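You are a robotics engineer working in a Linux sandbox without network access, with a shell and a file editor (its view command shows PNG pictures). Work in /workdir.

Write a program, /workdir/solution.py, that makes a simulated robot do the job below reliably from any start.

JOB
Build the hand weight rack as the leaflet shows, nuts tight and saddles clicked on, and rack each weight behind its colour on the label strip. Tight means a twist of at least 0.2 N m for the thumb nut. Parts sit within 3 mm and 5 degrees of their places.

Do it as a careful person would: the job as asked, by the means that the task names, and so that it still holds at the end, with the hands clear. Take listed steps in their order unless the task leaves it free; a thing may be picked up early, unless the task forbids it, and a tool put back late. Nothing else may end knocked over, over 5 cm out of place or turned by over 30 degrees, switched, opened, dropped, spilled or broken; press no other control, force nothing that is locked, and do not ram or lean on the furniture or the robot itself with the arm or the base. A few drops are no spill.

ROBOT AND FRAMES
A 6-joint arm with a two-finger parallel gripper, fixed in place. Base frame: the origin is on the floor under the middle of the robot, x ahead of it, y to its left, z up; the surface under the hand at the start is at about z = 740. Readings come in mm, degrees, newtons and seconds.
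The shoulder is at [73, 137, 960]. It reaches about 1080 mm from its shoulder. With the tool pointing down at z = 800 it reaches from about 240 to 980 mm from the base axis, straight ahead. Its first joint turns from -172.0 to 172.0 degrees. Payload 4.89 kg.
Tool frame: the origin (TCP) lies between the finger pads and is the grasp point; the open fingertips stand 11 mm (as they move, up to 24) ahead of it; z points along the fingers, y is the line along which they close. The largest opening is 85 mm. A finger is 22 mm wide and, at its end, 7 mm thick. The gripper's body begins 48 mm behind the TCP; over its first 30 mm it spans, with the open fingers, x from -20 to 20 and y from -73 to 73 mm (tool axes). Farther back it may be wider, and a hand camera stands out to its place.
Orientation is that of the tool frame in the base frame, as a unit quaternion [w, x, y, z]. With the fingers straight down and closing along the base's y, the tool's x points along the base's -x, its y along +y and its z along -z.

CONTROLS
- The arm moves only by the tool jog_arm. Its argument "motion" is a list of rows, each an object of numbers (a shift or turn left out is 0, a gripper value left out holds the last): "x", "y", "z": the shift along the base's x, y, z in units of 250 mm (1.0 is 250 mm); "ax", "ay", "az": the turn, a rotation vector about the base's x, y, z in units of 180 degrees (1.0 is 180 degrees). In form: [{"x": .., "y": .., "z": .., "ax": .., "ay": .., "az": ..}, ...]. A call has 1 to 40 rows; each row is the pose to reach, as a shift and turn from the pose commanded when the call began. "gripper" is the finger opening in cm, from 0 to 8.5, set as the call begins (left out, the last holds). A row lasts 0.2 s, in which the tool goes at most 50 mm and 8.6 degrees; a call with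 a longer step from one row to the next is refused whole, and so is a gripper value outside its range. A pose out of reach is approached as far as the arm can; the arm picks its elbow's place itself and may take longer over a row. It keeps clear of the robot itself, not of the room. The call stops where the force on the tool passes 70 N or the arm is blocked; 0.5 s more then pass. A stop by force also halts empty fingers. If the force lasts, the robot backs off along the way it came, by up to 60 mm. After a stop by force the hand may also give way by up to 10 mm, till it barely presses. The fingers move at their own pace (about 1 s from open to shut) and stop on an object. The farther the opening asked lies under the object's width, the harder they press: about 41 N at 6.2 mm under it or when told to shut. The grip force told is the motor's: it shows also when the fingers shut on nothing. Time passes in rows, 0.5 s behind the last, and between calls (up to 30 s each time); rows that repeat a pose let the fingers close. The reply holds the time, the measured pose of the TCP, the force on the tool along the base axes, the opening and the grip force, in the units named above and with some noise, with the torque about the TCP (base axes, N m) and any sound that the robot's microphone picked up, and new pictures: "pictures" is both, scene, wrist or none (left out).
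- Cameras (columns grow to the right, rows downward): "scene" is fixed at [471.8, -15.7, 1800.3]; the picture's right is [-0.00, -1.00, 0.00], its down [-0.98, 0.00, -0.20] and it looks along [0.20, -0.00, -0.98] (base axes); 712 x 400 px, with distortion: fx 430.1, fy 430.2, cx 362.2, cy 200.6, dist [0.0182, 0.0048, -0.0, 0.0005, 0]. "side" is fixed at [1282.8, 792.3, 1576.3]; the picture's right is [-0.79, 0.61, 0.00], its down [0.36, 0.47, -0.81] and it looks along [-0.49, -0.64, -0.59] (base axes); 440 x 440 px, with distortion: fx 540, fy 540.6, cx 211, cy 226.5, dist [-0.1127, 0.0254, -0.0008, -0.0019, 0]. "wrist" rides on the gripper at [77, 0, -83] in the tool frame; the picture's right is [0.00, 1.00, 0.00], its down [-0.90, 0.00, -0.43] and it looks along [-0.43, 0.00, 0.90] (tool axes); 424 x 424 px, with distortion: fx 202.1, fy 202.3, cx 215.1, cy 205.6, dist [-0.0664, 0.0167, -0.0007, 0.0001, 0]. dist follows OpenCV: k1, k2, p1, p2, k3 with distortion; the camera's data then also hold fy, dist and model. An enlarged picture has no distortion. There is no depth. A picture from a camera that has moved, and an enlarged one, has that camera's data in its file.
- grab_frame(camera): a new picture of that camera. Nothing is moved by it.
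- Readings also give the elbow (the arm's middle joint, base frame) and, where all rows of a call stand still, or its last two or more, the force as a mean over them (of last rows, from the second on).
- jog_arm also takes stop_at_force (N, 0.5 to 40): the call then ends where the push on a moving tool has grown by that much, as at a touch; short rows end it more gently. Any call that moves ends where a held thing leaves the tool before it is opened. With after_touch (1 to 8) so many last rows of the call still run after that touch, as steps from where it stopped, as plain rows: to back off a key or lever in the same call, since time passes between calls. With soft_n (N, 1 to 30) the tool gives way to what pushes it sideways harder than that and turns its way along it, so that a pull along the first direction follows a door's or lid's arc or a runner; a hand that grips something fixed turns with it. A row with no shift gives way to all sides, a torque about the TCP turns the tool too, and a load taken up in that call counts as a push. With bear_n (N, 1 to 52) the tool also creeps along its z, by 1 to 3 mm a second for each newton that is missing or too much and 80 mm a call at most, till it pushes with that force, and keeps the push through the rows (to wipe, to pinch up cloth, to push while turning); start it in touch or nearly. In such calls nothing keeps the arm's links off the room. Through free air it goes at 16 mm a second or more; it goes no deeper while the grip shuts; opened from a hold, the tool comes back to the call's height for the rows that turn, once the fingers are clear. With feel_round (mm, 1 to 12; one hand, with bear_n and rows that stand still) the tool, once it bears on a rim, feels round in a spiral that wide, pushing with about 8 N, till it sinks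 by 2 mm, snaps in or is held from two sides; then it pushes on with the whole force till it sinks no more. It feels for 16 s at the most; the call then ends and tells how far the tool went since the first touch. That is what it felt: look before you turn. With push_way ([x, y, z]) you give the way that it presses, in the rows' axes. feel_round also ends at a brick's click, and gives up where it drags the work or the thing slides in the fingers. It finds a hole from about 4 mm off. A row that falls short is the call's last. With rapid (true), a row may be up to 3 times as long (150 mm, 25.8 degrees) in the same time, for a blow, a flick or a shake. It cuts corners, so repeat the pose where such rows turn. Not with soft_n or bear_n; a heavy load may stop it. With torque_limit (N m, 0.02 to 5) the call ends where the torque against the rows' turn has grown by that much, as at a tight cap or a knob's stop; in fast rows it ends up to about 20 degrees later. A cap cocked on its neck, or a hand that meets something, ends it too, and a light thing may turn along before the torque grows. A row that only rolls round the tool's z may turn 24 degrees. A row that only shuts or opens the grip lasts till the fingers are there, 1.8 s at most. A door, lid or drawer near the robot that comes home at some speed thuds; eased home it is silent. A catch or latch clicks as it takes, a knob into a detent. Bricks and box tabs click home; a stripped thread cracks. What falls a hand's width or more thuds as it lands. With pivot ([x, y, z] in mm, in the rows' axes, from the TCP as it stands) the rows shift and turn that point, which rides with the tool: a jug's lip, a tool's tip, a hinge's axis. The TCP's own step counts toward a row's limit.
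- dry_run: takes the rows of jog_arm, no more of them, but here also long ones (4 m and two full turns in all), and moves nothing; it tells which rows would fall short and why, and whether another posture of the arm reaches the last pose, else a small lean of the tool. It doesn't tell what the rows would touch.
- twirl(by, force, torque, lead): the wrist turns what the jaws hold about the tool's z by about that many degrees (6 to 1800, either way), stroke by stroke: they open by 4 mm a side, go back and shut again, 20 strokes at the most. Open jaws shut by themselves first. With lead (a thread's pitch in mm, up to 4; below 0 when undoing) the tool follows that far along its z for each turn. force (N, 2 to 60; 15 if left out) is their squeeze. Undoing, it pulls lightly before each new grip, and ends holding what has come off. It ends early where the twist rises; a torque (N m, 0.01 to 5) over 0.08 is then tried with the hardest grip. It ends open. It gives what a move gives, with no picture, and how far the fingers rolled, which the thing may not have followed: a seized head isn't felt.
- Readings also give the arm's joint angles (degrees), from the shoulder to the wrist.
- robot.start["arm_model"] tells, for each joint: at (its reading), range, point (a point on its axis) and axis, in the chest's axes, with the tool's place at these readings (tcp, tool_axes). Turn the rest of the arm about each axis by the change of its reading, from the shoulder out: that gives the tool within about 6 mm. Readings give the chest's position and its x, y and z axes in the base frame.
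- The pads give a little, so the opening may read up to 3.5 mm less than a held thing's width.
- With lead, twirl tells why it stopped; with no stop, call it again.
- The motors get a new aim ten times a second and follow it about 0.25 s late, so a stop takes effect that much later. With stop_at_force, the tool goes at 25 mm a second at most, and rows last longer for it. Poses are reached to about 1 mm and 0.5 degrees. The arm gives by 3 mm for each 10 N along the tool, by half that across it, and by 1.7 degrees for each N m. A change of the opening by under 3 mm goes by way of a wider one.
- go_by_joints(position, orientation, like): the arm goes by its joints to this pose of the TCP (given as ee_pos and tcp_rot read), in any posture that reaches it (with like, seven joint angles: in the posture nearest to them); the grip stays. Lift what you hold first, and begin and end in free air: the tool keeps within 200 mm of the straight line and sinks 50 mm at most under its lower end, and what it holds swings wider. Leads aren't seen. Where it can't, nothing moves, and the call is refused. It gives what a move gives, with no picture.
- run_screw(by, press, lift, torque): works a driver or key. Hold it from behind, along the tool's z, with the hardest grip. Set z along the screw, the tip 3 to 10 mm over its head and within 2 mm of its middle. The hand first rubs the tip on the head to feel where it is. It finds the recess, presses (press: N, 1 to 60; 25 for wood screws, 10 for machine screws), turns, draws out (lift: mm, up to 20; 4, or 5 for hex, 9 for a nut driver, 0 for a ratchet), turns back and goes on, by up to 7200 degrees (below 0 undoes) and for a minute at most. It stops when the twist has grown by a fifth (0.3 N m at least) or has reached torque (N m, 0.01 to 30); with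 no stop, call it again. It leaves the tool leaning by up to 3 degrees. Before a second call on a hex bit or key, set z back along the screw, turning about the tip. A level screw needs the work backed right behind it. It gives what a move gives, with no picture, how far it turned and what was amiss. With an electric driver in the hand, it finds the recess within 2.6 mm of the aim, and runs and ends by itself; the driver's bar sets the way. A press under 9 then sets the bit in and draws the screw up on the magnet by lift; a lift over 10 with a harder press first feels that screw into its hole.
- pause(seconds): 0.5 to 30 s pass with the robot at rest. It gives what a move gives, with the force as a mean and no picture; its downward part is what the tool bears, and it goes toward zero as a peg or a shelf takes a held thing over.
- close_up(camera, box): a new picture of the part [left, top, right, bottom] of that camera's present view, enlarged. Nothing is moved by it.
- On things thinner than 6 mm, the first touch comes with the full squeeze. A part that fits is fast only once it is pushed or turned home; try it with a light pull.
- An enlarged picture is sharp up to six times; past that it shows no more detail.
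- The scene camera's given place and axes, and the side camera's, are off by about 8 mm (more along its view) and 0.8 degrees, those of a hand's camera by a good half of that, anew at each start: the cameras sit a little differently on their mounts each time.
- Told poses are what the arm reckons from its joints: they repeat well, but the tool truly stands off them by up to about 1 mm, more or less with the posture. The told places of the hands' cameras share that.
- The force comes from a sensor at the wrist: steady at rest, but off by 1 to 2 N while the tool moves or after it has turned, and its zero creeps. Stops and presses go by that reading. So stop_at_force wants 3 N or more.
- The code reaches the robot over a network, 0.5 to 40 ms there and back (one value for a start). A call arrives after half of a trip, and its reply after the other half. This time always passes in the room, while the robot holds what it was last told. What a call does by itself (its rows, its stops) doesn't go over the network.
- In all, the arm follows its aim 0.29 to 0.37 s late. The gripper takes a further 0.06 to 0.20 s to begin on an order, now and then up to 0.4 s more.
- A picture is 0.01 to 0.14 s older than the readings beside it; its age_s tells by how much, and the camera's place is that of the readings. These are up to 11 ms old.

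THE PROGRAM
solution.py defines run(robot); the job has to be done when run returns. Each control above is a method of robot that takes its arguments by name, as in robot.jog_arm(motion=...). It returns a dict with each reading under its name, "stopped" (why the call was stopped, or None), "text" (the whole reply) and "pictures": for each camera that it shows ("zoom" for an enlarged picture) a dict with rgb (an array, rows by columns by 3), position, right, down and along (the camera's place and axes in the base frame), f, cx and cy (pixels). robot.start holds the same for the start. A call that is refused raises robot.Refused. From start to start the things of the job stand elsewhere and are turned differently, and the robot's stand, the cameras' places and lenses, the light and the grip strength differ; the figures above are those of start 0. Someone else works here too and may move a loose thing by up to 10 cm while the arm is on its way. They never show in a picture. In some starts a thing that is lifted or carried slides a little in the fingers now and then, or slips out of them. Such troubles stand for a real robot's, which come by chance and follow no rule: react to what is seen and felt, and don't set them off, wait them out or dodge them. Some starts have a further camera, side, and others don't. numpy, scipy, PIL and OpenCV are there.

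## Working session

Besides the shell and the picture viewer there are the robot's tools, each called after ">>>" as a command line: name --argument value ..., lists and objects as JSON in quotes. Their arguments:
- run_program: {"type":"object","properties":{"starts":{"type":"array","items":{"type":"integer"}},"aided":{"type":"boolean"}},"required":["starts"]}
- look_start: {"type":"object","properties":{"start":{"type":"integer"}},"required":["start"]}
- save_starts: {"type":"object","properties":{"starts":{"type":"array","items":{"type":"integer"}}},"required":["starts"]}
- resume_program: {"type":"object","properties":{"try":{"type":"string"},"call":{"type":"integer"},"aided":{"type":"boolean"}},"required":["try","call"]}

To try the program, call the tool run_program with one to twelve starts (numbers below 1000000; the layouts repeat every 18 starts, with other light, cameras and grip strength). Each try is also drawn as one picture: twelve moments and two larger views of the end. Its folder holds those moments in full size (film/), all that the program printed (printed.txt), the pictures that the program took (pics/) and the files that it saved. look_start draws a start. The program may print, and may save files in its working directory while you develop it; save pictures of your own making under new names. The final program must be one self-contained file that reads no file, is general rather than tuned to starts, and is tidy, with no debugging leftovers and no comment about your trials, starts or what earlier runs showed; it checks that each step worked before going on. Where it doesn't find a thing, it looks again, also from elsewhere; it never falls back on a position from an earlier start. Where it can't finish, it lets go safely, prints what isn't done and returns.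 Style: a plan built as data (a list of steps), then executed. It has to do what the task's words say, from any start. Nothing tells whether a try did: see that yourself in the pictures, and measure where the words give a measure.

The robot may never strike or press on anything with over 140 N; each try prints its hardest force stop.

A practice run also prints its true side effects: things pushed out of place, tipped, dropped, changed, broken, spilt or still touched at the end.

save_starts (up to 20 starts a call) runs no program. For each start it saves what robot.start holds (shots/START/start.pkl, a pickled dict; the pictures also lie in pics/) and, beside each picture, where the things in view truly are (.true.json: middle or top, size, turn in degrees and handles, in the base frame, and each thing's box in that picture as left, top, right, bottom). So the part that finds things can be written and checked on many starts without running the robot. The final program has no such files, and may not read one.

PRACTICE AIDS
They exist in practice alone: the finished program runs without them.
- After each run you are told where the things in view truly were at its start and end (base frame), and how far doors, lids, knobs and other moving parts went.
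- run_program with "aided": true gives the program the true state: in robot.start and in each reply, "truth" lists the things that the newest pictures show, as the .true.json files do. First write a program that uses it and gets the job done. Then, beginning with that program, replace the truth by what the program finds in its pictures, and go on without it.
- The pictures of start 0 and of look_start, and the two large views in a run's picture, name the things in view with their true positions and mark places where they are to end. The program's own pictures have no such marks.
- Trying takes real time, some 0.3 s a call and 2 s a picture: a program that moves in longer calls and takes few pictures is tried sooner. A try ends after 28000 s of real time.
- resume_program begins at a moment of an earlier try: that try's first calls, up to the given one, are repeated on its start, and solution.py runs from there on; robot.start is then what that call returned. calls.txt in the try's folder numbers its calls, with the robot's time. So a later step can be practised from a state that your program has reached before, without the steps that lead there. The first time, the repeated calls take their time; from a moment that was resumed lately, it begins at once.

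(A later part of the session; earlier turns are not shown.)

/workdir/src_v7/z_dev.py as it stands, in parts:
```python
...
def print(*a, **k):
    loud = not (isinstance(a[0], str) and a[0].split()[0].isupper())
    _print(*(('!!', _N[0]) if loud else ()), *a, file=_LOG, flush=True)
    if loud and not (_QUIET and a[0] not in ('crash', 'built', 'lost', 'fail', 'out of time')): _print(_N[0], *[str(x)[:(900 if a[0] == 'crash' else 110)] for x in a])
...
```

```bash
cd /workdir && awk 'length>120' solution.py | wc -l && grep -n "# dev\|pickle\|open(" solution.py; wc -l solution.py; python3 -c "import ast;ast.parse(open('solution.py').read());print('ok')"; python3 -m pyflakes solution.py 2>/dev/null | head; diff sol_025.py solution.py
```

```text
0
1959 solution.py
ok
7a8
> import re
846a848
> KNUCKLE_DROP, KNUCKLE_RADIUS = 35.0, 55.0
883,884c885,886
<     def stretch(self, where):
<         """The distance that upper arm and forearm have to span."""
---
>     def forearm_end(self, where):
>         """As plane, but with the place of the forearm's end."""
887c889,899
<         return np.linalg.norm(wrist - WRIST_LINK * np.array([up, -back]) / np.hypot(up, back))
---
>         return bearing, wrist - WRIST_LINK * np.array([up, -back]) / np.hypot(up, back)
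> 
>     def stretch(self, where):
>         """The distance that upper arm and forearm have to span."""
>         return np.linalg.norm(self.forearm_end(where)[1])
> 
>     def knuckle(self, where):
>         """The middles of balls round the joint at the forearm's end, which hangs low when the hand leans far over."""
>         bearing, (out, z) = self.forearm_end(where)
>         points = block((out,), np.linspace(0, ARM_OFFSET, 4), (z - KNUCKLE_DROP,))
>         return apply(pose(*self.axis, self.shoulder_height, bearing), points)
962a975,982
>     def twirl(self, lead, torque):
>         """Screws on for a while; tells the twist at which the turning stopped or the fingers slipped, or else 0."""
>         reason = self.note(self.robot.twirl(by=1800, lead=lead, torque=torque))["stopped"] or ""
>         if "torque asked for" in reason:
>             return torque
>         slip = re.search(r"at about (\d+\.\d+) N m", reason)
>         return float(slip[1]) if slip else 0.0
> 
1395a1416,1417
>         if tilt_of(hand) > 20 and not self.forearm_clears(hand):
>             return np.inf
1403a1426,1430
>     def forearm_clears(self, hand):
>         points = self.arm.knuckle(hand)
>         room = min(points[0, 2] - self.bench.table, self.bench.clearance(points, enough=KNUCKLE_RADIUS))
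>         return room >= KNUCKLE_RADIUS
> 
1729c1756
< NUT_TORQUE = 0.4                # N m
---
> TIGHT = 0.2                     # N m
1815,1822c1842,1851
<         """Turns the nut down until it is tight."""
<         arm = self.arm
<         for _ in range(6):
<             reply = arm.note(arm.robot.twirl(by=1800, lead=THREAD_PITCH, torque=NUT_TORQUE))
<             if "torque" in (reply["stopped"] or ""):
<                 return True
<         self.release()
<         raise Trouble("the nut does not come tight")
---
>         """Turns the nut down until it is tight, with a good margin where the grip is strong enough for that."""
>         reached = 0.0
>         for _ in range(8):
>             reached = max(reached, self.arm.twirl(THREAD_PITCH, 2 * TIGHT))
>             if reached >= 1.5 * TIGHT:
>                 break
>         if reached < TIGHT:
>             self.release()
>             raise Trouble("the nut does not come tight")
>         return True
```

>>> run_program --starts '[267,277,278,279,280,281,282,283,284,285,286,287]'

```text
start 267: the program ran to its end; ended at 1239 s after 702 calls; force stops 0; side effects: none; picture: runs/029_start267/film.png
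truly, at the start (base frame, mm): hand weight rack frame middle [707.0, -285.0, 780.0], turned -128.0 degrees; rack rail middle [592.0, -171.0, 751.0], turned -136.0 degrees; rack rail middle [555.0, -135.0, 751.0], turned -137.0 degrees; label strip middle [527.0, -92.0, 747.0], turned -136.0 degrees; vinyl hand weight middle [953.0, 37.0, 761.0], turned -13.0 degrees; vinyl hand weight middle [809.0, 185.0, 761.0], turned -34.0 degrees; vinyl hand weight middle [958.0, -120.0, 764.0], turned -44.0 degrees; vinyl hand weight middle [873.0, 109.0, 764.0], turned -41.0 degrees; thumb nut middle [791.0, 30.0, 749.0], turned -99.0 degrees; rack saddle middle [373.0, -285.0, 754.0], turned 70.0 degrees; rack saddle middle [440.0, -344.0, 754.0], turned -38.0 degrees; rack saddle middle [478.0, -414.0, 754.0], turned -135.0 degrees; rack saddle middle [598.0, -525.0, 754.0], turned -16.0 degrees; thumb nut middle [812.0, -27.0, 749.0], turned -132.0 degrees; rack saddle middle [293.0, -309.0, 754.0], turned -142.0 degrees; rack saddle middle [355.0, -419.0, 754.0], turned -116.0 degrees
truly, at the end (base frame, mm): hand weight rack frame middle [707.0, -285.0, 780.0], turned -128.0 degrees; rack rail middle [761.0, -327.0, 801.0], turned -128.0 degrees; rack rail middle [679.0, -264.0, 801.0], turned -128.0 degrees; label strip middle [651.0, -242.0, 765.0], turned -128.0 degrees; vinyl hand weight middle [743.0, -267.0, 835.0], turned 53.0 degrees; vinyl hand weight middle [786.0, -210.0, 835.0], turned -128.0 degrees; vinyl hand weight middle [655.0, -381.0, 838.0], turned -127.0 degrees; vinyl hand weight middle [698.0, -325.0, 838.0], turned -128.0 degrees; thumb nut middle [784.0, -128.0, 815.0], turned -80.0 degrees; rack saddle middle [745.0, -179.0, 813.0],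 turned 52.0 degrees; rack saddle middle [701.0, -236.0, 813.0], turned 52.0 degrees; rack saddle middle [739.0, -356.0, 813.0], turned -128.0 degrees; rack saddle middle [612.0, -349.0, 813.0], turned 52.0 degrees; thumb nut middle [656.0, -463.0, 815.0], turned -77.0 degrees; rack saddle middle [827.0, -242.0, 813.0], turned -128.0 degrees; rack saddle middle [783.0, -299.0, 813.0], turned -128.0 degrees
saddle 3 on the front rail: the saddle was not grasped as meant
The rack is built and the weights are racked.

start 277: the program ran to its end; ended at 1307 s after 757 calls; force stops 0; side effects: none; picture: runs/029_start277/film.png
truly, at the start (base frame, mm): hand weight rack frame middle [782.0, -268.0, 780.0], turned -134.0 degrees; rack rail middle [701.0, -149.0, 751.0], turned 43.0 degrees; rack rail middle [614.0, -147.0, 751.0], turned -134.0 degrees; label strip middle [581.0, -101.0, 747.0], turned -133.0 degrees; vinyl hand weight middle [987.0, 32.0, 761.0], turned -43.0 degrees; vinyl hand weight middle [895.0, 179.0, 761.0], turned -53.0 degrees; vinyl hand weight middle [1083.0, -18.0, 764.0], turned -25.0 degrees; vinyl hand weight middle [918.0, 83.0, 764.0], turned -42.0 degrees; thumb nut middle [741.0, 52.0, 749.0], turned -154.0 degrees; rack saddle middle [436.0, -235.0, 754.0], turned -142.0 degrees; rack saddle middle [507.0, -340.0, 754.0], turned -151.0 degrees; rack saddle middle [588.0, -417.0, 754.0], turned -125.0 degrees; rack saddle middle [630.0, -469.0, 754.0], turned -124.0 degrees; thumb nut middle [908.0, -61.0, 749.0], turned -160.0 degrees; rack saddle middle [387.0, -384.0, 754.0], turned -129.0 degrees; rack saddle middle [424.0, -448.0, 754.0], turned -118.0 degrees
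truly, at the end (base frame, mm): hand weight rack frame middle [782.0, -268.0, 780.0], turned -134.0 degrees; rack rail middle [756.0, -245.0, 801.0], turned 46.0 degrees; rack rail middle [832.0, -315.0, 801.0], turned -134.0 degrees; label strip middle [730.0, -220.0, 765.0], turned -134.0 degrees; vinyl hand weight middle [820.0, -254.0, 835.0], turned -134.0 degrees; vinyl hand weight middle [869.0, -201.0, 835.0], turned -134.0 degrees; vinyl hand weight middle [721.0, -359.0, 838.0], turned -134.0 degrees; vinyl hand weight middle [770.0, -307.0, 838.0], turned -134.0 degrees; thumb nut middle [875.0, -119.0, 815.0], turned -22.0 degrees; rack saddle middle [681.0, -322.0, 813.0], turned -134.0 degrees; rack saddle middle [731.0, -271.0, 813.0], turned -134.0 degrees; rack saddle middle [808.0, -341.0, 813.0], turned -134.0 degrees; rack saddle middle [758.0, -393.0, 813.0], turned -133.0 degrees; thumb nut middle [713.0, -440.0, 815.0], turned -157.0 degrees; rack saddle middle [907.0, -237.0, 813.0], turned -134.0 degrees; rack saddle middle [857.0, -289.0, 813.0], turned -133.0 degrees
The rack is built and the weights are racked.

start 278: the program ran to its end; ended at 1266 s after 708 calls; force stops 0; side effects: none; picture: runs/029_start278/film.png
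truly, at the start (base frame, mm): hand weight rack frame middle [750.0, -333.0, 780.0], turned -132.0 degrees; rack rail middle [635.0, -239.0, 751.0], turned -135.0 degrees; rack rail middle [613.0, -195.0, 751.0], turned -135.0 degrees; label strip middle [535.0, -131.0, 747.0], turned -135.0 degrees; vinyl hand weight middle [947.0, -120.0, 761.0], turned -39.0 degrees; vinyl hand weight middle [746.0, 55.0, 761.0], turned -45.0 degrees; vinyl hand weight middle [1067.0, -171.0, 764.0], turned -32.0 degrees; vinyl hand weight middle [874.0, 40.0, 764.0], turned -50.0 degrees; thumb nut middle [761.0, -15.0, 749.0], turned -142.0 degrees; rack saddle middle [425.0, -291.0, 754.0], turned -87.0 degrees; rack saddle middle [465.0, -409.0, 754.0], turned -139.0 degrees; rack saddle middle [531.0, -469.0, 754.0], turned 62.0 degrees; rack saddle middle [621.0, -565.0, 754.0], turned -145.0 degrees; thumb nut middle [883.0, -93.0, 749.0], turned -154.0 degrees; rack saddle middle [363.0, -391.0, 754.0], turned -61.0 degrees; rack saddle middle [398.0, -472.0, 754.0], turned -173.0 degrees
truly, at the end (base frame, mm): hand weight rack frame middle [749.0, -332.0, 780.0], turned -133.0 degrees; rack rail middle [800.0, -379.0, 801.0], turned -132.0 degrees; rack rail middle [723.0, -309.0, 801.0], turned -132.0 degrees; label strip middle [697.0, -285.0, 765.0], turned -133.0 degrees; vinyl hand weight middle [787.0, -317.0, 835.0], turned -132.0 degrees; vinyl hand weight middle [835.0, -264.0, 835.0], turned -133.0 degrees; vinyl hand weight middle [689.0, -423.0, 838.0], turned -132.0 degrees; vinyl hand weight middle [738.0, -370.0, 838.0], turned -132.0 degrees; thumb nut middle [840.0, -182.0, 815.0], turned 53.0 degrees; rack saddle middle [873.0, -300.0, 813.0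], turned -132.0 degrees; rack saddle middle [824.0, -353.0, 813.0], turned -132.0 degrees; rack saddle middle [699.0, -336.0, 813.0], turned 48.0 degrees; rack saddle middle [727.0, -459.0, 813.0], turned -132.0 degrees; thumb nut middle [684.0, -506.0, 815.0], turned 58.0 degrees; rack saddle middle [796.0, -230.0, 813.0], turned 47.0 degrees; rack saddle middle [748.0, -283.0, 813.0], turned -133.0 degrees
The rack is built and the weights are racked.

start 279: the program ran to its end; ended at 1148 s after 696 calls; force stops 0; side effects: none; picture: runs/029_start279/film.png
truly, at the start (base frame, mm): hand weight rack frame middle [724.0, -202.0, 780.0], turned -141.0 degrees; rack rail middle [616.0, -119.0, 751.0], turned -135.0 degrees; rack rail middle [588.0, -65.0, 751.0], turned -134.0 degrees; label strip middle [548.0, -23.0, 747.0], turned -131.0 degrees; vinyl hand weight middle [913.0, 48.0, 761.0], turned -48.0 degrees; vinyl hand weight middle [798.0, 241.0, 761.0], turned -50.0 degrees; vinyl hand weight middle [1022.0, -55.0, 764.0], turned -60.0 degrees; vinyl hand weight middle [872.0, 179.0, 764.0], turned -43.0 degrees; thumb nut middle [702.0, 154.0, 749.0], turned -101.0 degrees; rack saddle middle [397.0, -173.0, 754.0], turned -47.0 degrees; rack saddle middle [427.0, -275.0, 754.0], turned -160.0 degrees; rack saddle middle [493.0, -330.0, 754.0], turned -127.0 degrees; rack saddle middle [600.0, -446.0, 754.0], turned -119.0 degrees; thumb nut middle [760.0, 97.0, 749.0], turned -119.0 degrees; rack saddle middle [319.0, -295.0, 754.0], turned -107.0 degrees; rack saddle middle [336.0, -402.0, 754.0], turned -115.0 degrees
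truly, at the end (base frame, mm): hand weight rack frame middle [724.0, -202.0, 780.0], turned -141.0 degrees; rack rail middle [768.0, -256.0, 801.0], turned -141.0 degrees; rack rail middle [702.0, -175.0, 801.0], turned -141.0 degrees; label strip middle [679.0, -148.0, 765.0], turned -141.0 degrees; vinyl hand weight middle [764.0, -193.0, 835.0], turned -140.0 degrees; vinyl hand weight middle [819.0, -148.0, 835.0], turned -140.0 degrees; vinyl hand weight middle [652.0, -284.0, 838.0], turned -141.0 degrees; vinyl hand weight middle [707.0, -238.0, 838.0], turned -140.0 degrees; thumb nut middle [835.0, -66.0, 815.0], turned -99.0 degrees; rack saddle middle [786.0, -107.0, 813.0], turned 39.0 degrees; rack saddle middle [730.0, -152.0, 813.0], turned -141.0 degrees; rack saddle middle [740.0, -279.0, 813.0], turned -141.0 degrees; rack saddle middle [685.0, -324.0, 813.0], turned -141.0 degrees; thumb nut middle [635.0, -365.0, 815.0], turned -98.0 degrees; rack saddle middle [852.0, -188.0, 813.0], turned -141.0 degrees; rack saddle middle [796.0, -233.0, 813.0], turned -141.0 degrees
saddle 3 on the back rail: a move was stopped (stopped in row 8: the held thing left the tool; the commanded pose is now the measured one)
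The rack is built and the weights are racked.

start 280: the program ran to its end; ended at 1317 s after 761 calls; force stops 0; side effects: none; picture: runs/029_start280/film.png
truly, at the start (base frame, mm): hand weight rack frame middle [724.0, -142.0, 780.0], turned -140.0 degrees; rack rail middle [615.0, -58.0, 751.0], turned -137.0 degrees; rack rail middle [572.0, 7.0, 751.0], turned -134.0 degrees; label strip middle [492.0, 11.0, 747.0], turned -130.0 degrees; vinyl hand weight middle [965.0, 146.0, 761.0], turned -62.0 degrees; vinyl hand weight middle [797.0, 288.0, 761.0], turned -31.0 degrees; vinyl hand weight middle [1031.0, 40.0, 764.0], turned -44.0 degrees; vinyl hand weight middle [891.0, 258.0, 764.0], turned -49.0 degrees; thumb nut middle [772.0, 145.0, 749.0], turned -148.0 degrees; rack saddle middle [333.0, -161.0, 754.0], turned -147.0 degrees; rack saddle middle [406.0, -215.0, 754.0], turned -141.0 degrees; rack saddle middle [466.0, -280.0, 754.0], turned -141.0 degrees; rack saddle middle [560.0, -343.0, 754.0], turned -44.0 degrees; thumb nut middle [827.0, 111.0, 749.0], turned -121.0 degrees; rack saddle middle [256.0, -240.0, 754.0], turned 40.0 degrees; rack saddle middle [356.0, -292.0, 754.0], turned -167.0 degrees
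truly, at the end (base frame, mm): hand weight rack frame middle [724.0, -142.0, 780.0], turned -140.0 degrees; rack rail middle [769.0, -196.0, 801.0], turned -140.0 degrees; rack rail middle [702.0, -116.0, 801.0], turned -140.0 degrees; label strip middle [678.0, -88.0, 765.0], turned -140.0 degrees; vinyl hand weight middle [763.0, -132.0, 835.0], turned -140.0 degrees; vinyl hand weight middle [817.0, -86.0, 835.0], turned -140.0 degrees; vinyl hand weight middle [653.0, -225.0, 838.0], turned -140.0 degrees; vinyl hand weight middle [707.0, -179.0, 838.0], turned -140.0 degrees; thumb nut middle [833.0, -4.0, 815.0], turned -166.0 degrees; rack saddle middle [784.0, -46.0, 813.0], turned -140.0 degrees; rack saddle middle [796.0, -172.0, 813.0], turned -140.0 degrees; rack saddle middle [674.0, -139.0, 813.0], turned -139.0 degrees; rack saddle middle [686.0, -265.0, 813.0], turned 40.0 degrees; thumb nut middle [637.0, -306.0, 815.0], turned -98.0 degrees; rack saddle middle [851.0, -126.0, 813.0], turned 40.0 degrees; rack saddle middle [729.0, -92.0, 813.0], turned -140.0 degrees
front rail: the rail has slipped
The rack is built and the weights are racked.

start 281: the program ran to its end; ended at 1178 s after 680 calls; force stops 0; side effects: none; picture: runs/029_start281/film.png
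truly, at the start (base frame, mm): hand weight rack frame middle [635.0, -186.0, 780.0], turned -133.0 degrees; rack rail middle [515.0, -108.0, 751.0], turned -134.0 degrees; rack rail middle [497.0, -52.0, 751.0], turned -135.0 degrees; label strip middle [439.0, -18.0, 747.0], turned -138.0 degrees; vinyl hand weight middle [868.0, -32.0, 761.0], turned -52.0 degrees; vinyl hand weight middle [669.0, 196.0, 761.0], turned -41.0 degrees; vinyl hand weight middle [953.0, -97.0, 764.0], turned -38.0 degrees; vinyl hand weight middle [793.0, 162.0, 764.0], turned -36.0 degrees; thumb nut middle [573.0, 119.0, 749.0], turned -149.0 degrees; rack saddle middle [285.0, -202.0, 754.0], turned -145.0 degrees; rack saddle middle [349.0, -273.0, 754.0], turned -139.0 degrees; rack saddle middle [419.0, -332.0, 754.0], turned -157.0 degrees; rack saddle middle [472.0, -396.0, 754.0], turned -133.0 degrees; thumb nut middle [694.0, 63.0, 749.0], turned -133.0 degrees; rack saddle middle [254.0, -282.0, 754.0], turned -120.0 degrees; rack saddle middle [267.0, -365.0, 754.0], turned -141.0 degrees
truly, at the end (base frame, mm): hand weight rack frame middle [634.0, -186.0, 780.0], turned -133.0 degrees; rack rail middle [685.0, -233.0, 801.0], turned -133.0 degrees; rack rail middle [609.0, -161.0, 801.0], turned -133.0 degrees; label strip middle [582.0, -138.0, 765.0], turned -133.0 degrees; vinyl hand weight middle [721.0, -118.0, 835.0], turned -133.0 degrees; vinyl hand weight middle [672.0, -171.0, 835.0], turned -133.0 degrees; vinyl hand weight middle [574.0, -277.0, 838.0], turned -133.0 degrees; vinyl hand weight middle [622.0, -223.0, 838.0], turned -133.0 degrees; thumb nut middle [568.0, -359.0, 815.0], turned -164.0 degrees; rack saddle middle [758.0, -154.0,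 813.0], turned -133.0 degrees; rack saddle middle [709.0, -207.0, 813.0], turned -133.0 degrees; rack saddle middle [584.0, -188.0, 813.0], turned -133.0 degrees; rack saddle middle [611.0, -312.0, 813.0], turned -133.0 degrees; thumb nut middle [725.0, -36.0, 815.0], turned -90.0 degrees; rack saddle middle [682.0, -82.0, 813.0], turned -133.0 degrees; rack saddle middle [633.0, -135.0, 813.0], turned -133.0 degrees
saddle 2 on the front rail: the saddle was not grasped as meant
The rack is built and the weights are racked.

start 282: the program ran to its end; ended at 1150 s after 695 calls; force stops 0; side effects: none; picture: runs/029_start282/film.png
truly, at the start (base frame, mm): hand weight rack frame middle [629.0, -272.0, 780.0], turned -131.0 degrees; rack rail middle [554.0, -164.0, 751.0], turned -135.0 degrees; rack rail middle [509.0, -129.0, 751.0], turned -137.0 degrees; label strip middle [538.0, 0.0, 747.0], turned -133.0 degrees; vinyl hand weight middle [855.0, 38.0, 761.0], turned -38.0 degrees; vinyl hand weight middle [721.0, 137.0, 761.0], turned -44.0 degrees; vinyl hand weight middle [862.0, -72.0, 764.0], turned -39.0 degrees; vinyl hand weight middle [779.0, 77.0, 764.0], turned -49.0 degrees; thumb nut middle [692.0, 21.0, 749.0], turned -135.0 degrees; rack saddle middle [316.0, -270.0, 754.0], turned 128.0 degrees; rack saddle middle [363.0, -367.0, 754.0], turned -121.0 degrees; rack saddle middle [426.0, -417.0, 754.0], turned -114.0 degrees; rack saddle middle [548.0, -549.0, 754.0], turned -116.0 degrees; thumb nut middle [747.0, -50.0, 749.0], turned -141.0 degrees; rack saddle middle [198.0, -396.0, 754.0], turned -118.0 degrees; rack saddle middle [252.0, -322.0, 754.0], turned -158.0 degrees
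truly, at the end (base frame, mm): hand weight rack frame middle [629.0, -272.0, 780.0], turned -131.0 degrees; rack rail middle [681.0, -317.0, 801.0], turned -131.0 degrees; rack rail middle [603.0, -249.0, 801.0], turned -131.0 degrees; label strip middle [575.0, -226.0, 765.0], turned -131.0 degrees; vinyl hand weight middle [666.0, -256.0, 835.0], turned -130.0 degrees; vinyl hand weight middle [713.0, -201.0, 835.0], turned -131.0 degrees; vinyl hand weight middle [571.0, -364.0, 838.0], turned -131.0 degrees; vinyl hand weight middle [620.0, -312.0, 838.0], turned -131.0 degrees; thumb nut middle [714.0, -119.0, 815.0], turned -156.0 degrees; rack saddle middle [752.0, -236.0, 813.0], turned -131.0 degrees; rack saddle middle [626.0, -222.0, 813.0], turned -131.0 degrees; rack saddle middle [579.0, -276.0, 813.0], turned -131.0 degrees; rack saddle middle [611.0, -399.0, 813.0], turned -130.0 degrees; thumb nut middle [569.0, -447.0, 815.0], turned -158.0 degrees; rack saddle middle [673.0, -167.0, 813.0], turned -131.0 degrees; rack saddle middle [705.0, -290.0, 813.0], turned -131.0 degrees
green weight in place 3: the green weight is no longer where it lay
The rack is built and the weights are racked.

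start 283: the program ran to its end; ended at 1185 s after 710 calls; force stops 0; side effects: none; picture: runs/029_start283/film.png
truly, at the start (base frame, mm): hand weight rack frame middle [736.0, -141.0, 780.0], turned 46.0 degrees; rack rail middle [634.0, -51.0, 751.0], turned -129.0 degrees; rack rail middle [578.0, 15.0, 751.0], turned -139.0 degrees; label strip middle [501.0, 44.0, 747.0], turned -135.0 degrees; vinyl hand weight middle [959.0, 107.0, 761.0], turned -29.0 degrees; vinyl hand weight middle [774.0, 277.0, 761.0], turned -49.0 degrees; vinyl hand weight middle [1045.0, 26.0, 764.0], turned -46.0 degrees; vinyl hand weight middle [897.0, 252.0, 764.0], turned -45.0 degrees; thumb nut middle [670.0, 205.0, 749.0], turned -121.0 degrees; rack saddle middle [372.0, -120.0, 754.0], turned -157.0 degrees; rack saddle middle [448.0, -193.0, 754.0], turned 153.0 degrees; rack saddle middle [501.0, -256.0, 754.0], turned -81.0 degrees; rack saddle middle [576.0, -382.0, 754.0], turned 91.0 degrees; thumb nut middle [803.0, 164.0, 749.0], turned -157.0 degrees; rack saddle middle [281.0, -192.0, 754.0], turned -137.0 degrees; rack saddle middle [348.0, -279.0, 754.0], turned -106.0 degrees
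truly, at the end (base frame, mm): hand weight rack frame middle [736.0, -141.0, 780.0], turned 46.0 degrees; rack rail middle [686.0, -94.0, 801.0], turned -134.0 degrees; rack rail middle [761.0, -166.0, 801.0], turned -134.0 degrees; label strip middle [787.0, -190.0, 765.0], turned 46.0 degrees; vinyl hand weight middle [698.0, -155.0, 835.0], turned -134.0 degrees; vinyl hand weight middle [649.0, -207.0, 835.0], turned -134.0 degrees; vinyl hand weight middle [799.0, -53.0, 838.0], turned -134.0 degrees; vinyl hand weight middle [749.0, -104.0, 838.0], turned -134.0 degrees; thumb nut middle [642.0, -289.0, 815.0], turned 163.0 degrees; rack saddle middle [836.0, -88.0, 813.0], turned -134.0 degrees; rack saddle middle [786.0, -140.0, 813.0], turned -134.0 degrees; rack saddle middle [661.0, -120.0, 813.0], turned -134.0 degrees; rack saddle middle [611.0, -171.0, 813.0], turned 46.0 degrees; thumb nut middle [806.0, 31.0, 815.0], turned 161.0 degrees; rack saddle middle [761.0, -16.0, 813.0], turned -134.0 degrees; rack saddle middle [711.0, -68.0, 813.0], turned -134.0 degrees
The rack is built and the weights are racked.

start 284: the program ran to its end; ended at 1218 s after 737 calls; force stops 0; side effects: none; picture: runs/029_start284/film.png
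truly, at the start (base frame, mm): hand weight rack frame middle [710.0, -205.0, 780.0], turned -128.0 degrees; rack rail middle [626.0, -71.0, 751.0], turned -135.0 degrees; rack rail middle [575.0, -53.0, 751.0], turned -137.0 degrees; label strip middle [552.0, 1.0, 747.0], turned -138.0 degrees; vinyl hand weight middle [906.0, 81.0, 761.0], turned -52.0 degrees; vinyl hand weight middle [818.0, 235.0, 761.0], turned -43.0 degrees; vinyl hand weight middle [998.0, 42.0, 764.0], turned -57.0 degrees; vinyl hand weight middle [880.0, 172.0, 764.0], turned -41.0 degrees; thumb nut middle [679.0, 149.0, 749.0], turned -130.0 degrees; rack saddle middle [396.0, -227.0, 754.0], turned -130.0 degrees; rack saddle middle [379.0, -155.0, 754.0], turned -131.0 degrees; rack saddle middle [456.0, -300.0, 754.0], turned -26.0 degrees; rack saddle middle [526.0, -400.0, 754.0], turned 176.0 degrees; thumb nut middle [869.0, -36.0, 749.0], turned 117.0 degrees; rack saddle middle [305.0, -257.0, 754.0], turned -59.0 degrees; rack saddle middle [346.0, -358.0, 754.0], turned -101.0 degrees
truly, at the end (base frame, mm): hand weight rack frame middle [710.0, -205.0, 780.0], turned -128.0 degrees; rack rail middle [765.0, -247.0, 801.0], turned -128.0 degrees; rack rail middle [683.0, -183.0, 801.0], turned -128.0 degrees; label strip middle [653.0, -162.0, 765.0], turned -127.0 degrees; vinyl hand weight middle [745.0, -186.0, 835.0], turned -128.0 degrees; vinyl hand weight middle [789.0, -129.0, 835.0], turned -128.0 degrees; vinyl hand weight middle [658.0, -301.0, 838.0], turned -128.0 degrees; vinyl hand weight middle [701.0, -243.0, 838.0], turned -128.0 degrees; thumb nut middle [787.0, -47.0, 815.0], turned -155.0 degrees; rack saddle middle [831.0, -162.0, 813.0], turned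 -128.0 degrees; rack saddle middle [787.0, -219.0, 813.0], turned -127.0 degrees; rack saddle middle [661.0, -212.0, 813.0], turned 52.0 degrees; rack saddle middle [617.0, -269.0, 813.0], turned -127.0 degrees; thumb nut middle [660.0, -383.0, 815.0], turned -84.0 degrees; rack saddle middle [749.0, -97.0, 813.0], turned 53.0 degrees; rack saddle middle [705.0, -154.0, 813.0], turned -127.0 degrees
label strip: the label strip has slipped
saddle 2 on the back rail: a move was stopped (stopped in row 9: the held thing left the tool; the commanded pose is now the measured one)
The rack is built and the weights are racked.

start 285: the program ran to its end; ended at 1163 s after 700 calls; force stops 0; side effects: none; picture: runs/029_start285/film.png
truly, at the start (base frame, mm): hand weight rack frame middle [707.0, -285.0, 780.0], turned -128.0 degrees; rack rail middle [592.0, -171.0, 751.0], turned -136.0 degrees; rack rail middle [555.0, -135.0, 751.0], turned -137.0 degrees; label strip middle [527.0, -92.0, 747.0], turned -136.0 degrees; vinyl hand weight middle [953.0, 37.0, 761.0], turned -13.0 degrees; vinyl hand weight middle [809.0, 185.0, 761.0], turned -34.0 degrees; vinyl hand weight middle [958.0, -120.0, 764.0], turned -44.0 degrees; vinyl hand weight middle [873.0, 109.0, 764.0], turned -41.0 degrees; thumb nut middle [791.0, 30.0, 749.0], turned -99.0 degrees; rack saddle middle [373.0, -285.0, 754.0], turned 70.0 degrees; rack saddle middle [440.0, -344.0, 754.0], turned -38.0 degrees; rack saddle middle [478.0, -414.0, 754.0], turned -135.0 degrees; rack saddle middle [598.0, -525.0, 754.0], turned -16.0 degrees; thumb nut middle [812.0, -27.0, 749.0], turned -132.0 degrees; rack saddle middle [293.0, -309.0, 754.0], turned -142.0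 degrees; rack saddle middle [355.0, -419.0, 754.0], turned -116.0 degrees
truly, at the end (base frame, mm): hand weight rack frame middle [707.0, -285.0, 780.0], turned -128.0 degrees; rack rail middle [762.0, -327.0, 801.0], turned -128.0 degrees; rack rail middle [679.0, -264.0, 801.0], turned -128.0 degrees; label strip middle [650.0, -242.0, 765.0], turned -128.0 degrees; vinyl hand weight middle [743.0, -266.0, 835.0], turned 52.0 degrees; vinyl hand weight middle [786.0, -210.0, 835.0], turned -128.0 degrees; vinyl hand weight middle [654.0, -381.0, 838.0], turned -128.0 degrees; vinyl hand weight middle [699.0, -325.0, 838.0], turned -128.0 degrees; thumb nut middle [784.0, -128.0, 815.0], turned -85.0 degrees; rack saddle middle [745.0, -178.0, 813.0], turned 52.0 degrees; rack saddle middle [701.0, -235.0, 813.0], turned 52.0 degrees; rack saddle middle [657.0, -292.0, 813.0], turned -127.0 degrees; rack saddle middle [613.0, -349.0, 813.0], turned 52.0 degrees; thumb nut middle [656.0, -463.0, 815.0], turned -84.0 degrees; rack saddle middle [828.0, -241.0, 813.0], turned -128.0 degrees; rack saddle middle [784.0, -298.0, 813.0], turned -128.0 degrees
saddle 3 on the front rail: the saddle was not grasped as meant
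The rack is built and the weights are racked.

start 286: the program ran to its end; ended at 1143 s after 631 calls; force stops 0; side effects: none; picture: runs/029_start286/film.png
truly, at the start (base frame, mm): hand weight rack frame middle [552.0, -294.0, 780.0], turned -138.0 degrees; rack rail middle [471.0, -164.0, 751.0], turned -131.0 degrees; rack rail middle [428.0, -131.0, 751.0], turned -135.0 degrees; label strip middle [392.0, -75.0, 747.0], turned -136.0 degrees; vinyl hand weight middle [821.0, 5.0, 761.0], turned -45.0 degrees; vinyl hand weight middle [601.0, 131.0, 761.0], turned -50.0 degrees; vinyl hand weight middle [866.0, -57.0, 764.0], turned -40.0 degrees; vinyl hand weight middle [746.0, 106.0, 764.0], turned -40.0 degrees; thumb nut middle [527.0, 42.0, 749.0], turned -156.0 degrees; rack saddle middle [228.0, -263.0, 754.0], turned -140.0 degrees; rack saddle middle [253.0, -327.0, 754.0], turned -137.0 degrees; rack saddle middle [345.0, -441.0, 754.0], turned -137.0 degrees; rack saddle middle [414.0, -504.0, 754.0], turned 19.0 degrees; thumb nut middle [722.0, -104.0, 749.0], turned -130.0 degrees; rack saddle middle [118.0, -382.0, 754.0], turned -115.0 degrees; rack saddle middle [207.0, -436.0, 754.0], turned -78.0 degrees
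truly, at the end (base frame, mm): hand weight rack frame middle [552.0, -294.0, 780.0], turned -138.0 degrees; rack rail middle [598.0, -345.0, 801.0], turned -138.0 degrees; rack rail middle [528.0, -269.0, 801.0], turned -138.0 degrees; label strip middle [504.0, -242.0, 765.0], turned -137.0 degrees; vinyl hand weight middle [591.0, -282.0, 835.0], turned -138.0 degrees; vinyl hand weight middle [644.0, -234.0, 835.0], turned -138.0 degrees; vinyl hand weight middle [484.0, -380.0, 838.0], turned -138.0 degrees; vinyl hand weight middle [537.0, -331.0, 838.0], turned -138.0 degrees; thumb nut middle [471.0, -461.0, 815.0], turned -163.0 degrees; rack saddle middle [678.0, -272.0, 813.0], turned -137.0 degrees; rack saddle middle [625.0, -321.0, 813.0], turned -138.0 degrees; rack saddle middle [572.0, -369.0, 813.0], turned -137.0 degrees; rack saddle middle [518.0, -418.0, 813.0], turned 42.0 degrees; thumb nut middle [656.0, -153.0, 815.0], turned -88.0 degrees; rack saddle middle [607.0, -196.0, 813.0], turned -138.0 degrees; rack saddle middle [554.0, -244.0, 813.0], turned -137.0 degrees
saddle 1 on the front rail: the saddle was not grasped as meant
The rack is built and the weights are racked.

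start 287: the program ran to its end; ended at 1267 s after 718 calls; force stops 0; side effects: none; picture: runs/029_start287/film.png
truly, at the start (base frame, mm): hand weight rack frame middle [639.0, -295.0, 780.0], turned -131.0 degrees; rack rail middle [568.0, -145.0, 751.0], turned -134.0 degrees; rack rail middle [499.0, -131.0, 751.0], turned -135.0 degrees; label strip middle [465.0, -103.0, 747.0], turned -134.0 degrees; vinyl hand weight middle [869.0, 39.0, 761.0], turned -35.0 degrees; vinyl hand weight middle [657.0, 120.0, 761.0], turned -47.0 degrees; vinyl hand weight middle [934.0, -71.0, 764.0], turned -13.0 degrees; vinyl hand weight middle [779.0, 73.0, 764.0], turned -52.0 degrees; thumb nut middle [593.0, 41.0, 749.0], turned -175.0 degrees; rack saddle middle [306.0, -299.0, 754.0], turned -134.0 degrees; rack saddle middle [403.0, -321.0, 754.0], turned 82.0 degrees; rack saddle middle [401.0, -420.0, 754.0], turned -114.0 degrees; rack saddle middle [494.0, -541.0, 754.0], turned -156.0 degrees; thumb nut middle [826.0, -142.0, 749.0], turned 167.0 degrees; rack saddle middle [217.0, -363.0, 754.0], turned 151.0 degrees; rack saddle middle [350.0, -385.0, 754.0], turned -132.0 degrees
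truly, at the end (base frame, mm): hand weight rack frame middle [638.0, -295.0, 780.0], turned -131.0 degrees; rack rail middle [612.0, -273.0, 801.0], turned -131.0 degrees; rack rail middle [691.0, -341.0, 801.0], turned -131.0 degrees; label strip middle [584.0, -250.0, 765.0], turned -130.0 degrees; vinyl hand weight middle [675.0, -279.0, 835.0], turned -130.0 degrees; vinyl hand weight middle [722.0, -225.0, 835.0], turned -130.0 degrees; vinyl hand weight middle [581.0, -388.0, 838.0], turned 49.0 degrees; vinyl hand weight middle [628.0, -334.0, 838.0], turned -131.0 degrees; thumb nut middle [579.0, -471.0, 815.0], turned 126.0 degrees; rack saddle middle [683.0, -191.0, 813.0], turned -131.0 degrees; rack saddle middle [636.0, -245.0, 813.0], turned 49.0 degrees; rack saddle middle [667.0, -368.0, 813.0], turned -131.0 degrees; rack saddle middle [621.0, -423.0, 813.0], turned -131.0 degrees; thumb nut middle [724.0, -142.0, 815.0], turned 45.0 degrees; rack saddle middle [761.0, -259.0, 813.0], turned -131.0 degrees; rack saddle middle [714.0, -313.0, 813.0], turned -131.0 degrees
saddle 1 on the front rail: the saddle was not grasped as meant
The rack is built and the weights are racked.
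```

```bash
cd /workdir; cat chk.py; ls runs/029_start277; ls runs/029_start277/film; tail -5 runs/029_start277/printed.txt; head -c 600 runs/029_start277/calls.txt
```

```text
import numpy as np
# frame, rail, rail, strip, pink, pink, green, green, nut, 4 saddles, nut, 2 saddles: x y z turn
T={
252:"733 -176 780 -135;782 -224 801 -135;708 -150 801 -135;684 -125 765 -135;822 -112 835 -135;771 -163 835 -135;669 -265 838 -135;720 -213 838 -135;659 -346 815 0;785 -74 813 -135;734 -125 813 -135;756 -249 813 45;632 -226 813 -135;831 -30 815 0;858 -148 813 -135;807 -199 813 -135",
254:"799 -203 780 -138;775 -177 801 -138;846 -255 801 -138;752 -150 765 -138;838 -192 835 -138;891 -143 835 -137;732 -289 838 -137;785 -241 838 -137;903 -61 815 0;855 -104 813 -138;802 -153 813 -138;819 -279 813 -138;695 -250 813 -138;719 -370 815 0;926 -182 813 -137;872 -230 813 -138",
255:"693 -148 780 42;717 -173 801 -138;648 -96 801 -138;740 -201 765 42;655 -159 835 -138;602 -207 835 -138;763 -63 838 -138;709 -112 838 -138;588 -288 815 0;728 -24 813 -138;743 -149 813 -138;690 -197 813 -138;567 -168 813 -138;775 19 815 0;797 -101 813 -138;675 -72 813 -138",
256:"608 -234 780 -138;654 -285 801 -138;584 -208 801 -138;559 -182 765 -138;646 -222 835 -137;699 -174 835 -138;539 -319 838 -138;593 -271 838 -138;711 -92 815 0;734 -213 813 -138;610 -184 813 -138;557 -232 813 -138;504 -281 813 -138;527 -401 815 0;664 -136 813 -138;681 -261 813 -138",
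257:"639 -279 780 -138;686 -331 801 -138;616 -253 801 -138;591 -226 765 -138;678 -267 835 42;731 -219 835 -138;571 -364 838 42;625 -315 838 -138;558 -446 815 0;766 -258 813 -138;713 -306 813 -138;659 -355 813 -138;536 -325 813 -138;743 -137 815 0;696 -180 813 -138;643 -228 813 -138",
258:"562 -305 780 -139;539 -279 801 -139;607 -357 801 -139;516 -252 765 -139;599 -295 835 -139;654 -247 835 -138;545 -342 838 -139;492 -390 838 -138;669 -166 815 0;620 -208 813 -139;634 -333 813 -139;512 -303 813 -139;526 -428 813 -139;478 -470 815 0;688 -286 813 41;566 -256 813 -139",
259:"782 -268 780 -134;757 -245 801 46;833 -316 801 -134;731 -219 765 -134;820 -254 835 -134;869 -202 835 -134;720 -358 838 46;770 -306 838 -133;876 -120 815 0;683 -323 813 -134;732 -271 813 -134;808 -342 813 -134;758 -394 813 -134;713 -440 815 0;907 -238 813 -133;858 -290 813 -134",
260:"749 -332 780 -132;799 -378 801 -132;723 -309 801 -132;696 -285 765 -132;786 -317 835 -132;834 -264 835 -132;689 -424 838 -132;737 -370 838 -132;838 -181 815 0;872 -298 813 -133;823 -352 813 -132;699 -335 813 48;726 -458 813 -132;684 -506 815 0;796 -229 813 48;748 -282 813 -133",
261:"724 -202 780 -141;768 -256 801 -141;703 -175 801 -141;679 -148 765 -141;763 -192 835 -141;820 -147 835 -140;653 -284 838 -140;708 -239 838 -141;835 -66 815 0;786 -107 813 40;731 -152 813 -141;740 -279 813 -141;685 -324 813 -141;635 -365 815 0;852 -188 813 -140;796 -233 813 -141",
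262:"724 -142 780 -140;768 -195 801 -140;702 -116 801 -140;678 -88 765 -140;763 -132 835 -140;818 -86 835 -140;653 -225 838 -140;709 -179 838 -140;833 -4 815 0;784 -46 813 -140;796 -171 813 -140;674 -139 813 -140;686 -264 813 40;638 -306 815 0;851 -125 813 40;729 -92 813 -140",
263:"635 -186 780 -133;686 -233 801 -133;610 -162 801 -133;583 -138 765 -133;722 -119 835 -133;673 -171 835 -133;575 -276 838 -133;624 -224 838 -133;727 -36 815 0;759 -154 813 -133;710 -207 813 -133;586 -188 813 -133;612 -312 813 -133;569 -359 815 0;684 -83 813 -133;635 -135 813 -133",
264:"628 -272 780 -131;681 -317 801 -131;601 -249 801 -131;574 -226 765 -131;665 -256 835 -131;712 -202 835 -131;571 -365 838 -131;618 -311 838 -131;714 -119 815 0;751 -235 813 -131;624 -222 813 -131;577 -277 813 -130;610 -399 813 -130;569 -447 815 0;671 -167 813 -131;704 -290 813 -131"}
K='f r r s p p g g n d d d d n d d'.split()
P=dict(r=[(0,-35),(0,69)],s=[(0,-71)],p=[(-108,17),(-36,17)],g=[(36,17),(108,17)],n=[(-172,-35),(172,69)],d=[(x,y) for x in(-108,-36,36,108) for y in(-35,69)])
for s,t in T.items():
    a=np.array([r.split() for r in t.split(';')],float); c,n=np.cos(np.radians(a[0,3])),np.sin(np.radians(a[0,3]))
    loc=(a[:,:2]-a[0,:2])@np.array([[c,-n],[n,c]]); w={}; ang=0
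    for k,l,r in list(zip(K,loc,a))[1:]:
        w[k]=max(w.get(k,0),np.linalg.norm(np.array(P[k])-l,axis=1).min())
        if k!='n': per=360 if k=='s' else 180; ang=max(ang,abs((r[3]-a[0,3]+per/2)%per-per/2))
    print(s,{k:round(float(v),1) for k,v in w.items()},'deg',ang)
calls.txt
film
film.png
pics
printed.txt
solution.py
00_0s.png
01_27s.png
02_67s.png
03_106s.png
04_136s.png
05_171s.png
06_214s.png
07_440s.png
08_645s.png
09_888s.png
10_1103s.png
11_1307s.png
The rack is built and the weights are racked.
1 0.1 s close_up
2 8.2 s jog_arm
3 8.2 s close_up
4 10.0 s jog_arm
5 10.0 s close_up
6 10.1 s close_up
7 10.1 s close_up
8 11.7 s jog_arm
9 11.7 s close_up
10 11.8 s close_up
11 11.8 s close_up
12 13.8 s jog_arm
13 13.8 s close_up
14 13.8 s close_up
15 13.9 s close_up
16 15.5 s jog_arm
17 15.6 s close_up
18 15.6 s close_up
19 15.6 s close_up
20 19.2 s jog_arm
21 19.2 s close_up
22 19.3 s close_up
23 19.3 s close_up
24 21.1 s jog_arm
25 21.1 s close_up
26 21.2 s close_up
27 21.2 s close_up
28 26.6 s jog_arm
29 26.6 s close_up
30 26.7 s close_up
31 26.7 s close_up
32 28.7 s jog_arm
33 28.7 s clo
```

```bash
cd /workdir && cat > chk29.py <<'EOF'
import re
src=open('chk.py').read()
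T={
267:"707 -285 780 -128;761 -327 801 -128;679 -264 801 -128;651 -242 765 -128;743 -267 835 53;786 -210 835 -128;655 -381 838 -127;698 -325 838 -128;784 -128 815 0;745 -179 813 52;701 -236 813 52;739 -356 813 -128;612 -349 813 52;656 -463 815 0;827 -242 813 -128;783 -299 813 -128",
277:"782 -268 780 -134;756 -245 801 46;832 -315 801 -134;730 -220 765 -134;820 -254 835 -134;869 -201 835 -134;721 -359 838 -134;770 -307 838 -134;875 -119 815 0;681 -322 813 -134;731 -271 813 -134;808 -341 813 -134;758 -393 813 -133;713 -440 815 0;907 -237 813 -134;857 -289 813 -133",
278:"749 -332 780 -132.5;800 -379 801 -132;723 -309 801 -132;697 -285 765 -133;787 -317 835 -132;835 -264 835 -133;689 -423 838 -132;738 -370 838 -132;840 -182 815 0;873 -300 813 -132;824 -353 813 -132;699 -336 813 48;727 -459 813 -132;684 -506 815 0;796 -230 813 47;748 -283 813 -133",
279:"724 -202 780 -141;768 -256 801 -141;702 -175 801 -141;679 -148 765 -141;764 -193 835 -140;819 -148 835 -140;652 -284 838 -141;707 -238 838 -140;835 -66 815 0;786 -107 813 39;730 -152 813 -141;740 -279 813 -141;685 -324 813 -141;635 -365 815 0;852 -188 813 -141;796 -233 813 -141",
280:"724 -142 780 -140;769 -196 801 -140;702 -116 801 -140;678 -88 765 -140;763 -132 835 -140;817 -86 835 -140;653 -225 838 -140;707 -179 838 -140;833 -4 815 0;784 -46 813 -140;796 -172 813 -140;674 -139 813 -139;686 -265 813 40;637 -306 815 0;851 -126 813 40;729 -92 813 -140",
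281:"634 -186 780 -133;685 -233 801 -133;609 -161 801 -133;582 -138 765 -133;721 -118 835 -133;672 -171 835 -133;574 -277 838 -133;622 -223 838 -133;568 -359 815 0;758 -154 813 -133;709 -207 813 -133;584 -188 813 -133;611 -312 813 -133;725 -36 815 0;682 -82 813 -133;633 -135 813 -133",
282:"629 -272 780 -131;681 -317 801 -131;603 -249 801 -131;575 -226 765 -131;666 -256 835 -130;713 -201 835 -131;571 -364 838 -131;620 -312 838 -131;714 -119 815 0;752 -236 813 -131;626 -222 813 -131;579 -276 813 -131;611 -399 813 -130;569 -447 815 0;673 -167 813 -131;705 -290 813 -131",
283:"736 -141 780 46;686 -94 801 -134;761 -166 801 -134;787 -190 765 46;698 -155 835 -134;649 -207 835 -134;799 -53 838 -134;749 -104 838 -134;642 -289 815 0;836 -88 813 -134;786 -140 813 -134;661 -120 813 -134;611 -171 813 46;806 31 815 0;761 -16 813 -134;711 -68 813 -134",
284:"710 -205 780 -128;765 -247 801 -128;683 -183 801 -128;653 -162 765 -127;745 -186 835 -128;789 -129 835 -128;658 -301 838 -128;701 -243 838 -128;787 -47 815 0;831 -162 813 -128;787 -219 813 -127;661 -212 813 52;617 -269 813 -127;660 -383 815 0;749 -97 813 53;705 -154 813 -127",
285:"707 -285 780 -128;762 -327 801 -128;679 -264 801 -128;650 -242 765 -128;743 -266 835 52;786 -210 835 -128;654 -381 838 -128;699 -325 838 -128;784 -128 815 0;745 -178 813 52;701 -235 813 52;657 -292 813 -127;613 -349 813 52;656 -463 815 0;828 -241 813 -128;784 -298 813 -128",
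286:"552 -294 780 -138;598 -345 801 -138;528 -269 801 -138;504 -242 765 -137;591 -282 835 -138;644 -234 835 -138;484 -380 838 -138;537 -331 838 -138;471 -461 815 0;678 -272 813 -137;625 -321 813 -138;572 -369 813 -137;518 -418 813 42;656 -153 815 0;607 -196 813 -138;554 -244 813 -137",
287:"638 -295 780 -131;612 -273 801 -131;691 -341 801 -131;584 -250 765 -130;675 -279 835 -130;722 -225 835 -130;581 -388 838 49;628 -334 838 -131;579 -471 815 0;683 -191 813 -131;636 -245 813 49;667 -368 813 -131;621 -423 813 -131;724 -142 815 0;761 -259 813 -131;714 -313 813 -131"}
import numpy as np
exec(src[src.index("K='f r"):])
EOF
python3 chk29.py
python3 - <<'EOF'
from PIL import Image
import glob
im=Image.open('/workdir/runs/029_start277/film.png'); print(im.size)
print(Image.open(sorted(glob.glob('/workdir/runs/029_start277/film/*'))[-1]).size)
EOF
```

```text
267 {'r': 0.7, 's': 0.7, 'p': 1.0, 'g': 1.2, 'n': 1.3, 'd': 1.1} deg 1.0
277 {'r': 1.5, 's': 1.6, 'p': 1.1, 'g': 2.3, 'n': 1.6, 'd': 1.6} deg 1.0
278 {'r': 0.7, 's': 1.0, 'p': 1.1, 'g': 0.8, 'n': 0.8, 'd': 1.3} deg 0.5
279 {'r': 0.7, 's': 1.2, 'p': 1.4, 'g': 1.5, 'n': 1.7, 'd': 1.6} deg 1.0
280 {'r': 1.3, 's': 0.5, 'p': 0.8, 'g': 1.0, 'n': 0.7, 'd': 0.8} deg 1.0
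281 {'r': 1.3, 's': 0.4, 'p': 1.1, 'g': 1.3, 'n': 0.9, 'd': 1.1} deg 0
282 {'r': 0.4, 's': 0.7, 'p': 0.7, 'g': 2.5, 'n': 1.4, 'd': 0.8} deg 1.0
283 {'r': 1.0, 's': 0.3, 'p': 0.8, 'g': 1.5, 'n': 0.4, 'd': 1.1} deg 0
284 {'r': 0.8, 's': 1.3, 'p': 1.6, 'g': 1.2, 'n': 1.6, 'd': 1.3} deg 1.0
285 {'r': 0.8, 's': 1.3, 'p': 1.2, 'g': 1.4, 'n': 1.3, 'd': 1.4} deg 1.0
286 {'r': 1.2, 's': 0.9, 'p': 1.0, 'g': 1.4, 'n': 0.9, 'd': 1.9} deg 1.0
287 {'r': 1.2, 's': 1.6, 'p': 0.6, 'g': 1.1, 'n': 2.0, 'd': 2.2} deg 1.0
(1280, 1000)
(640, 400)
```

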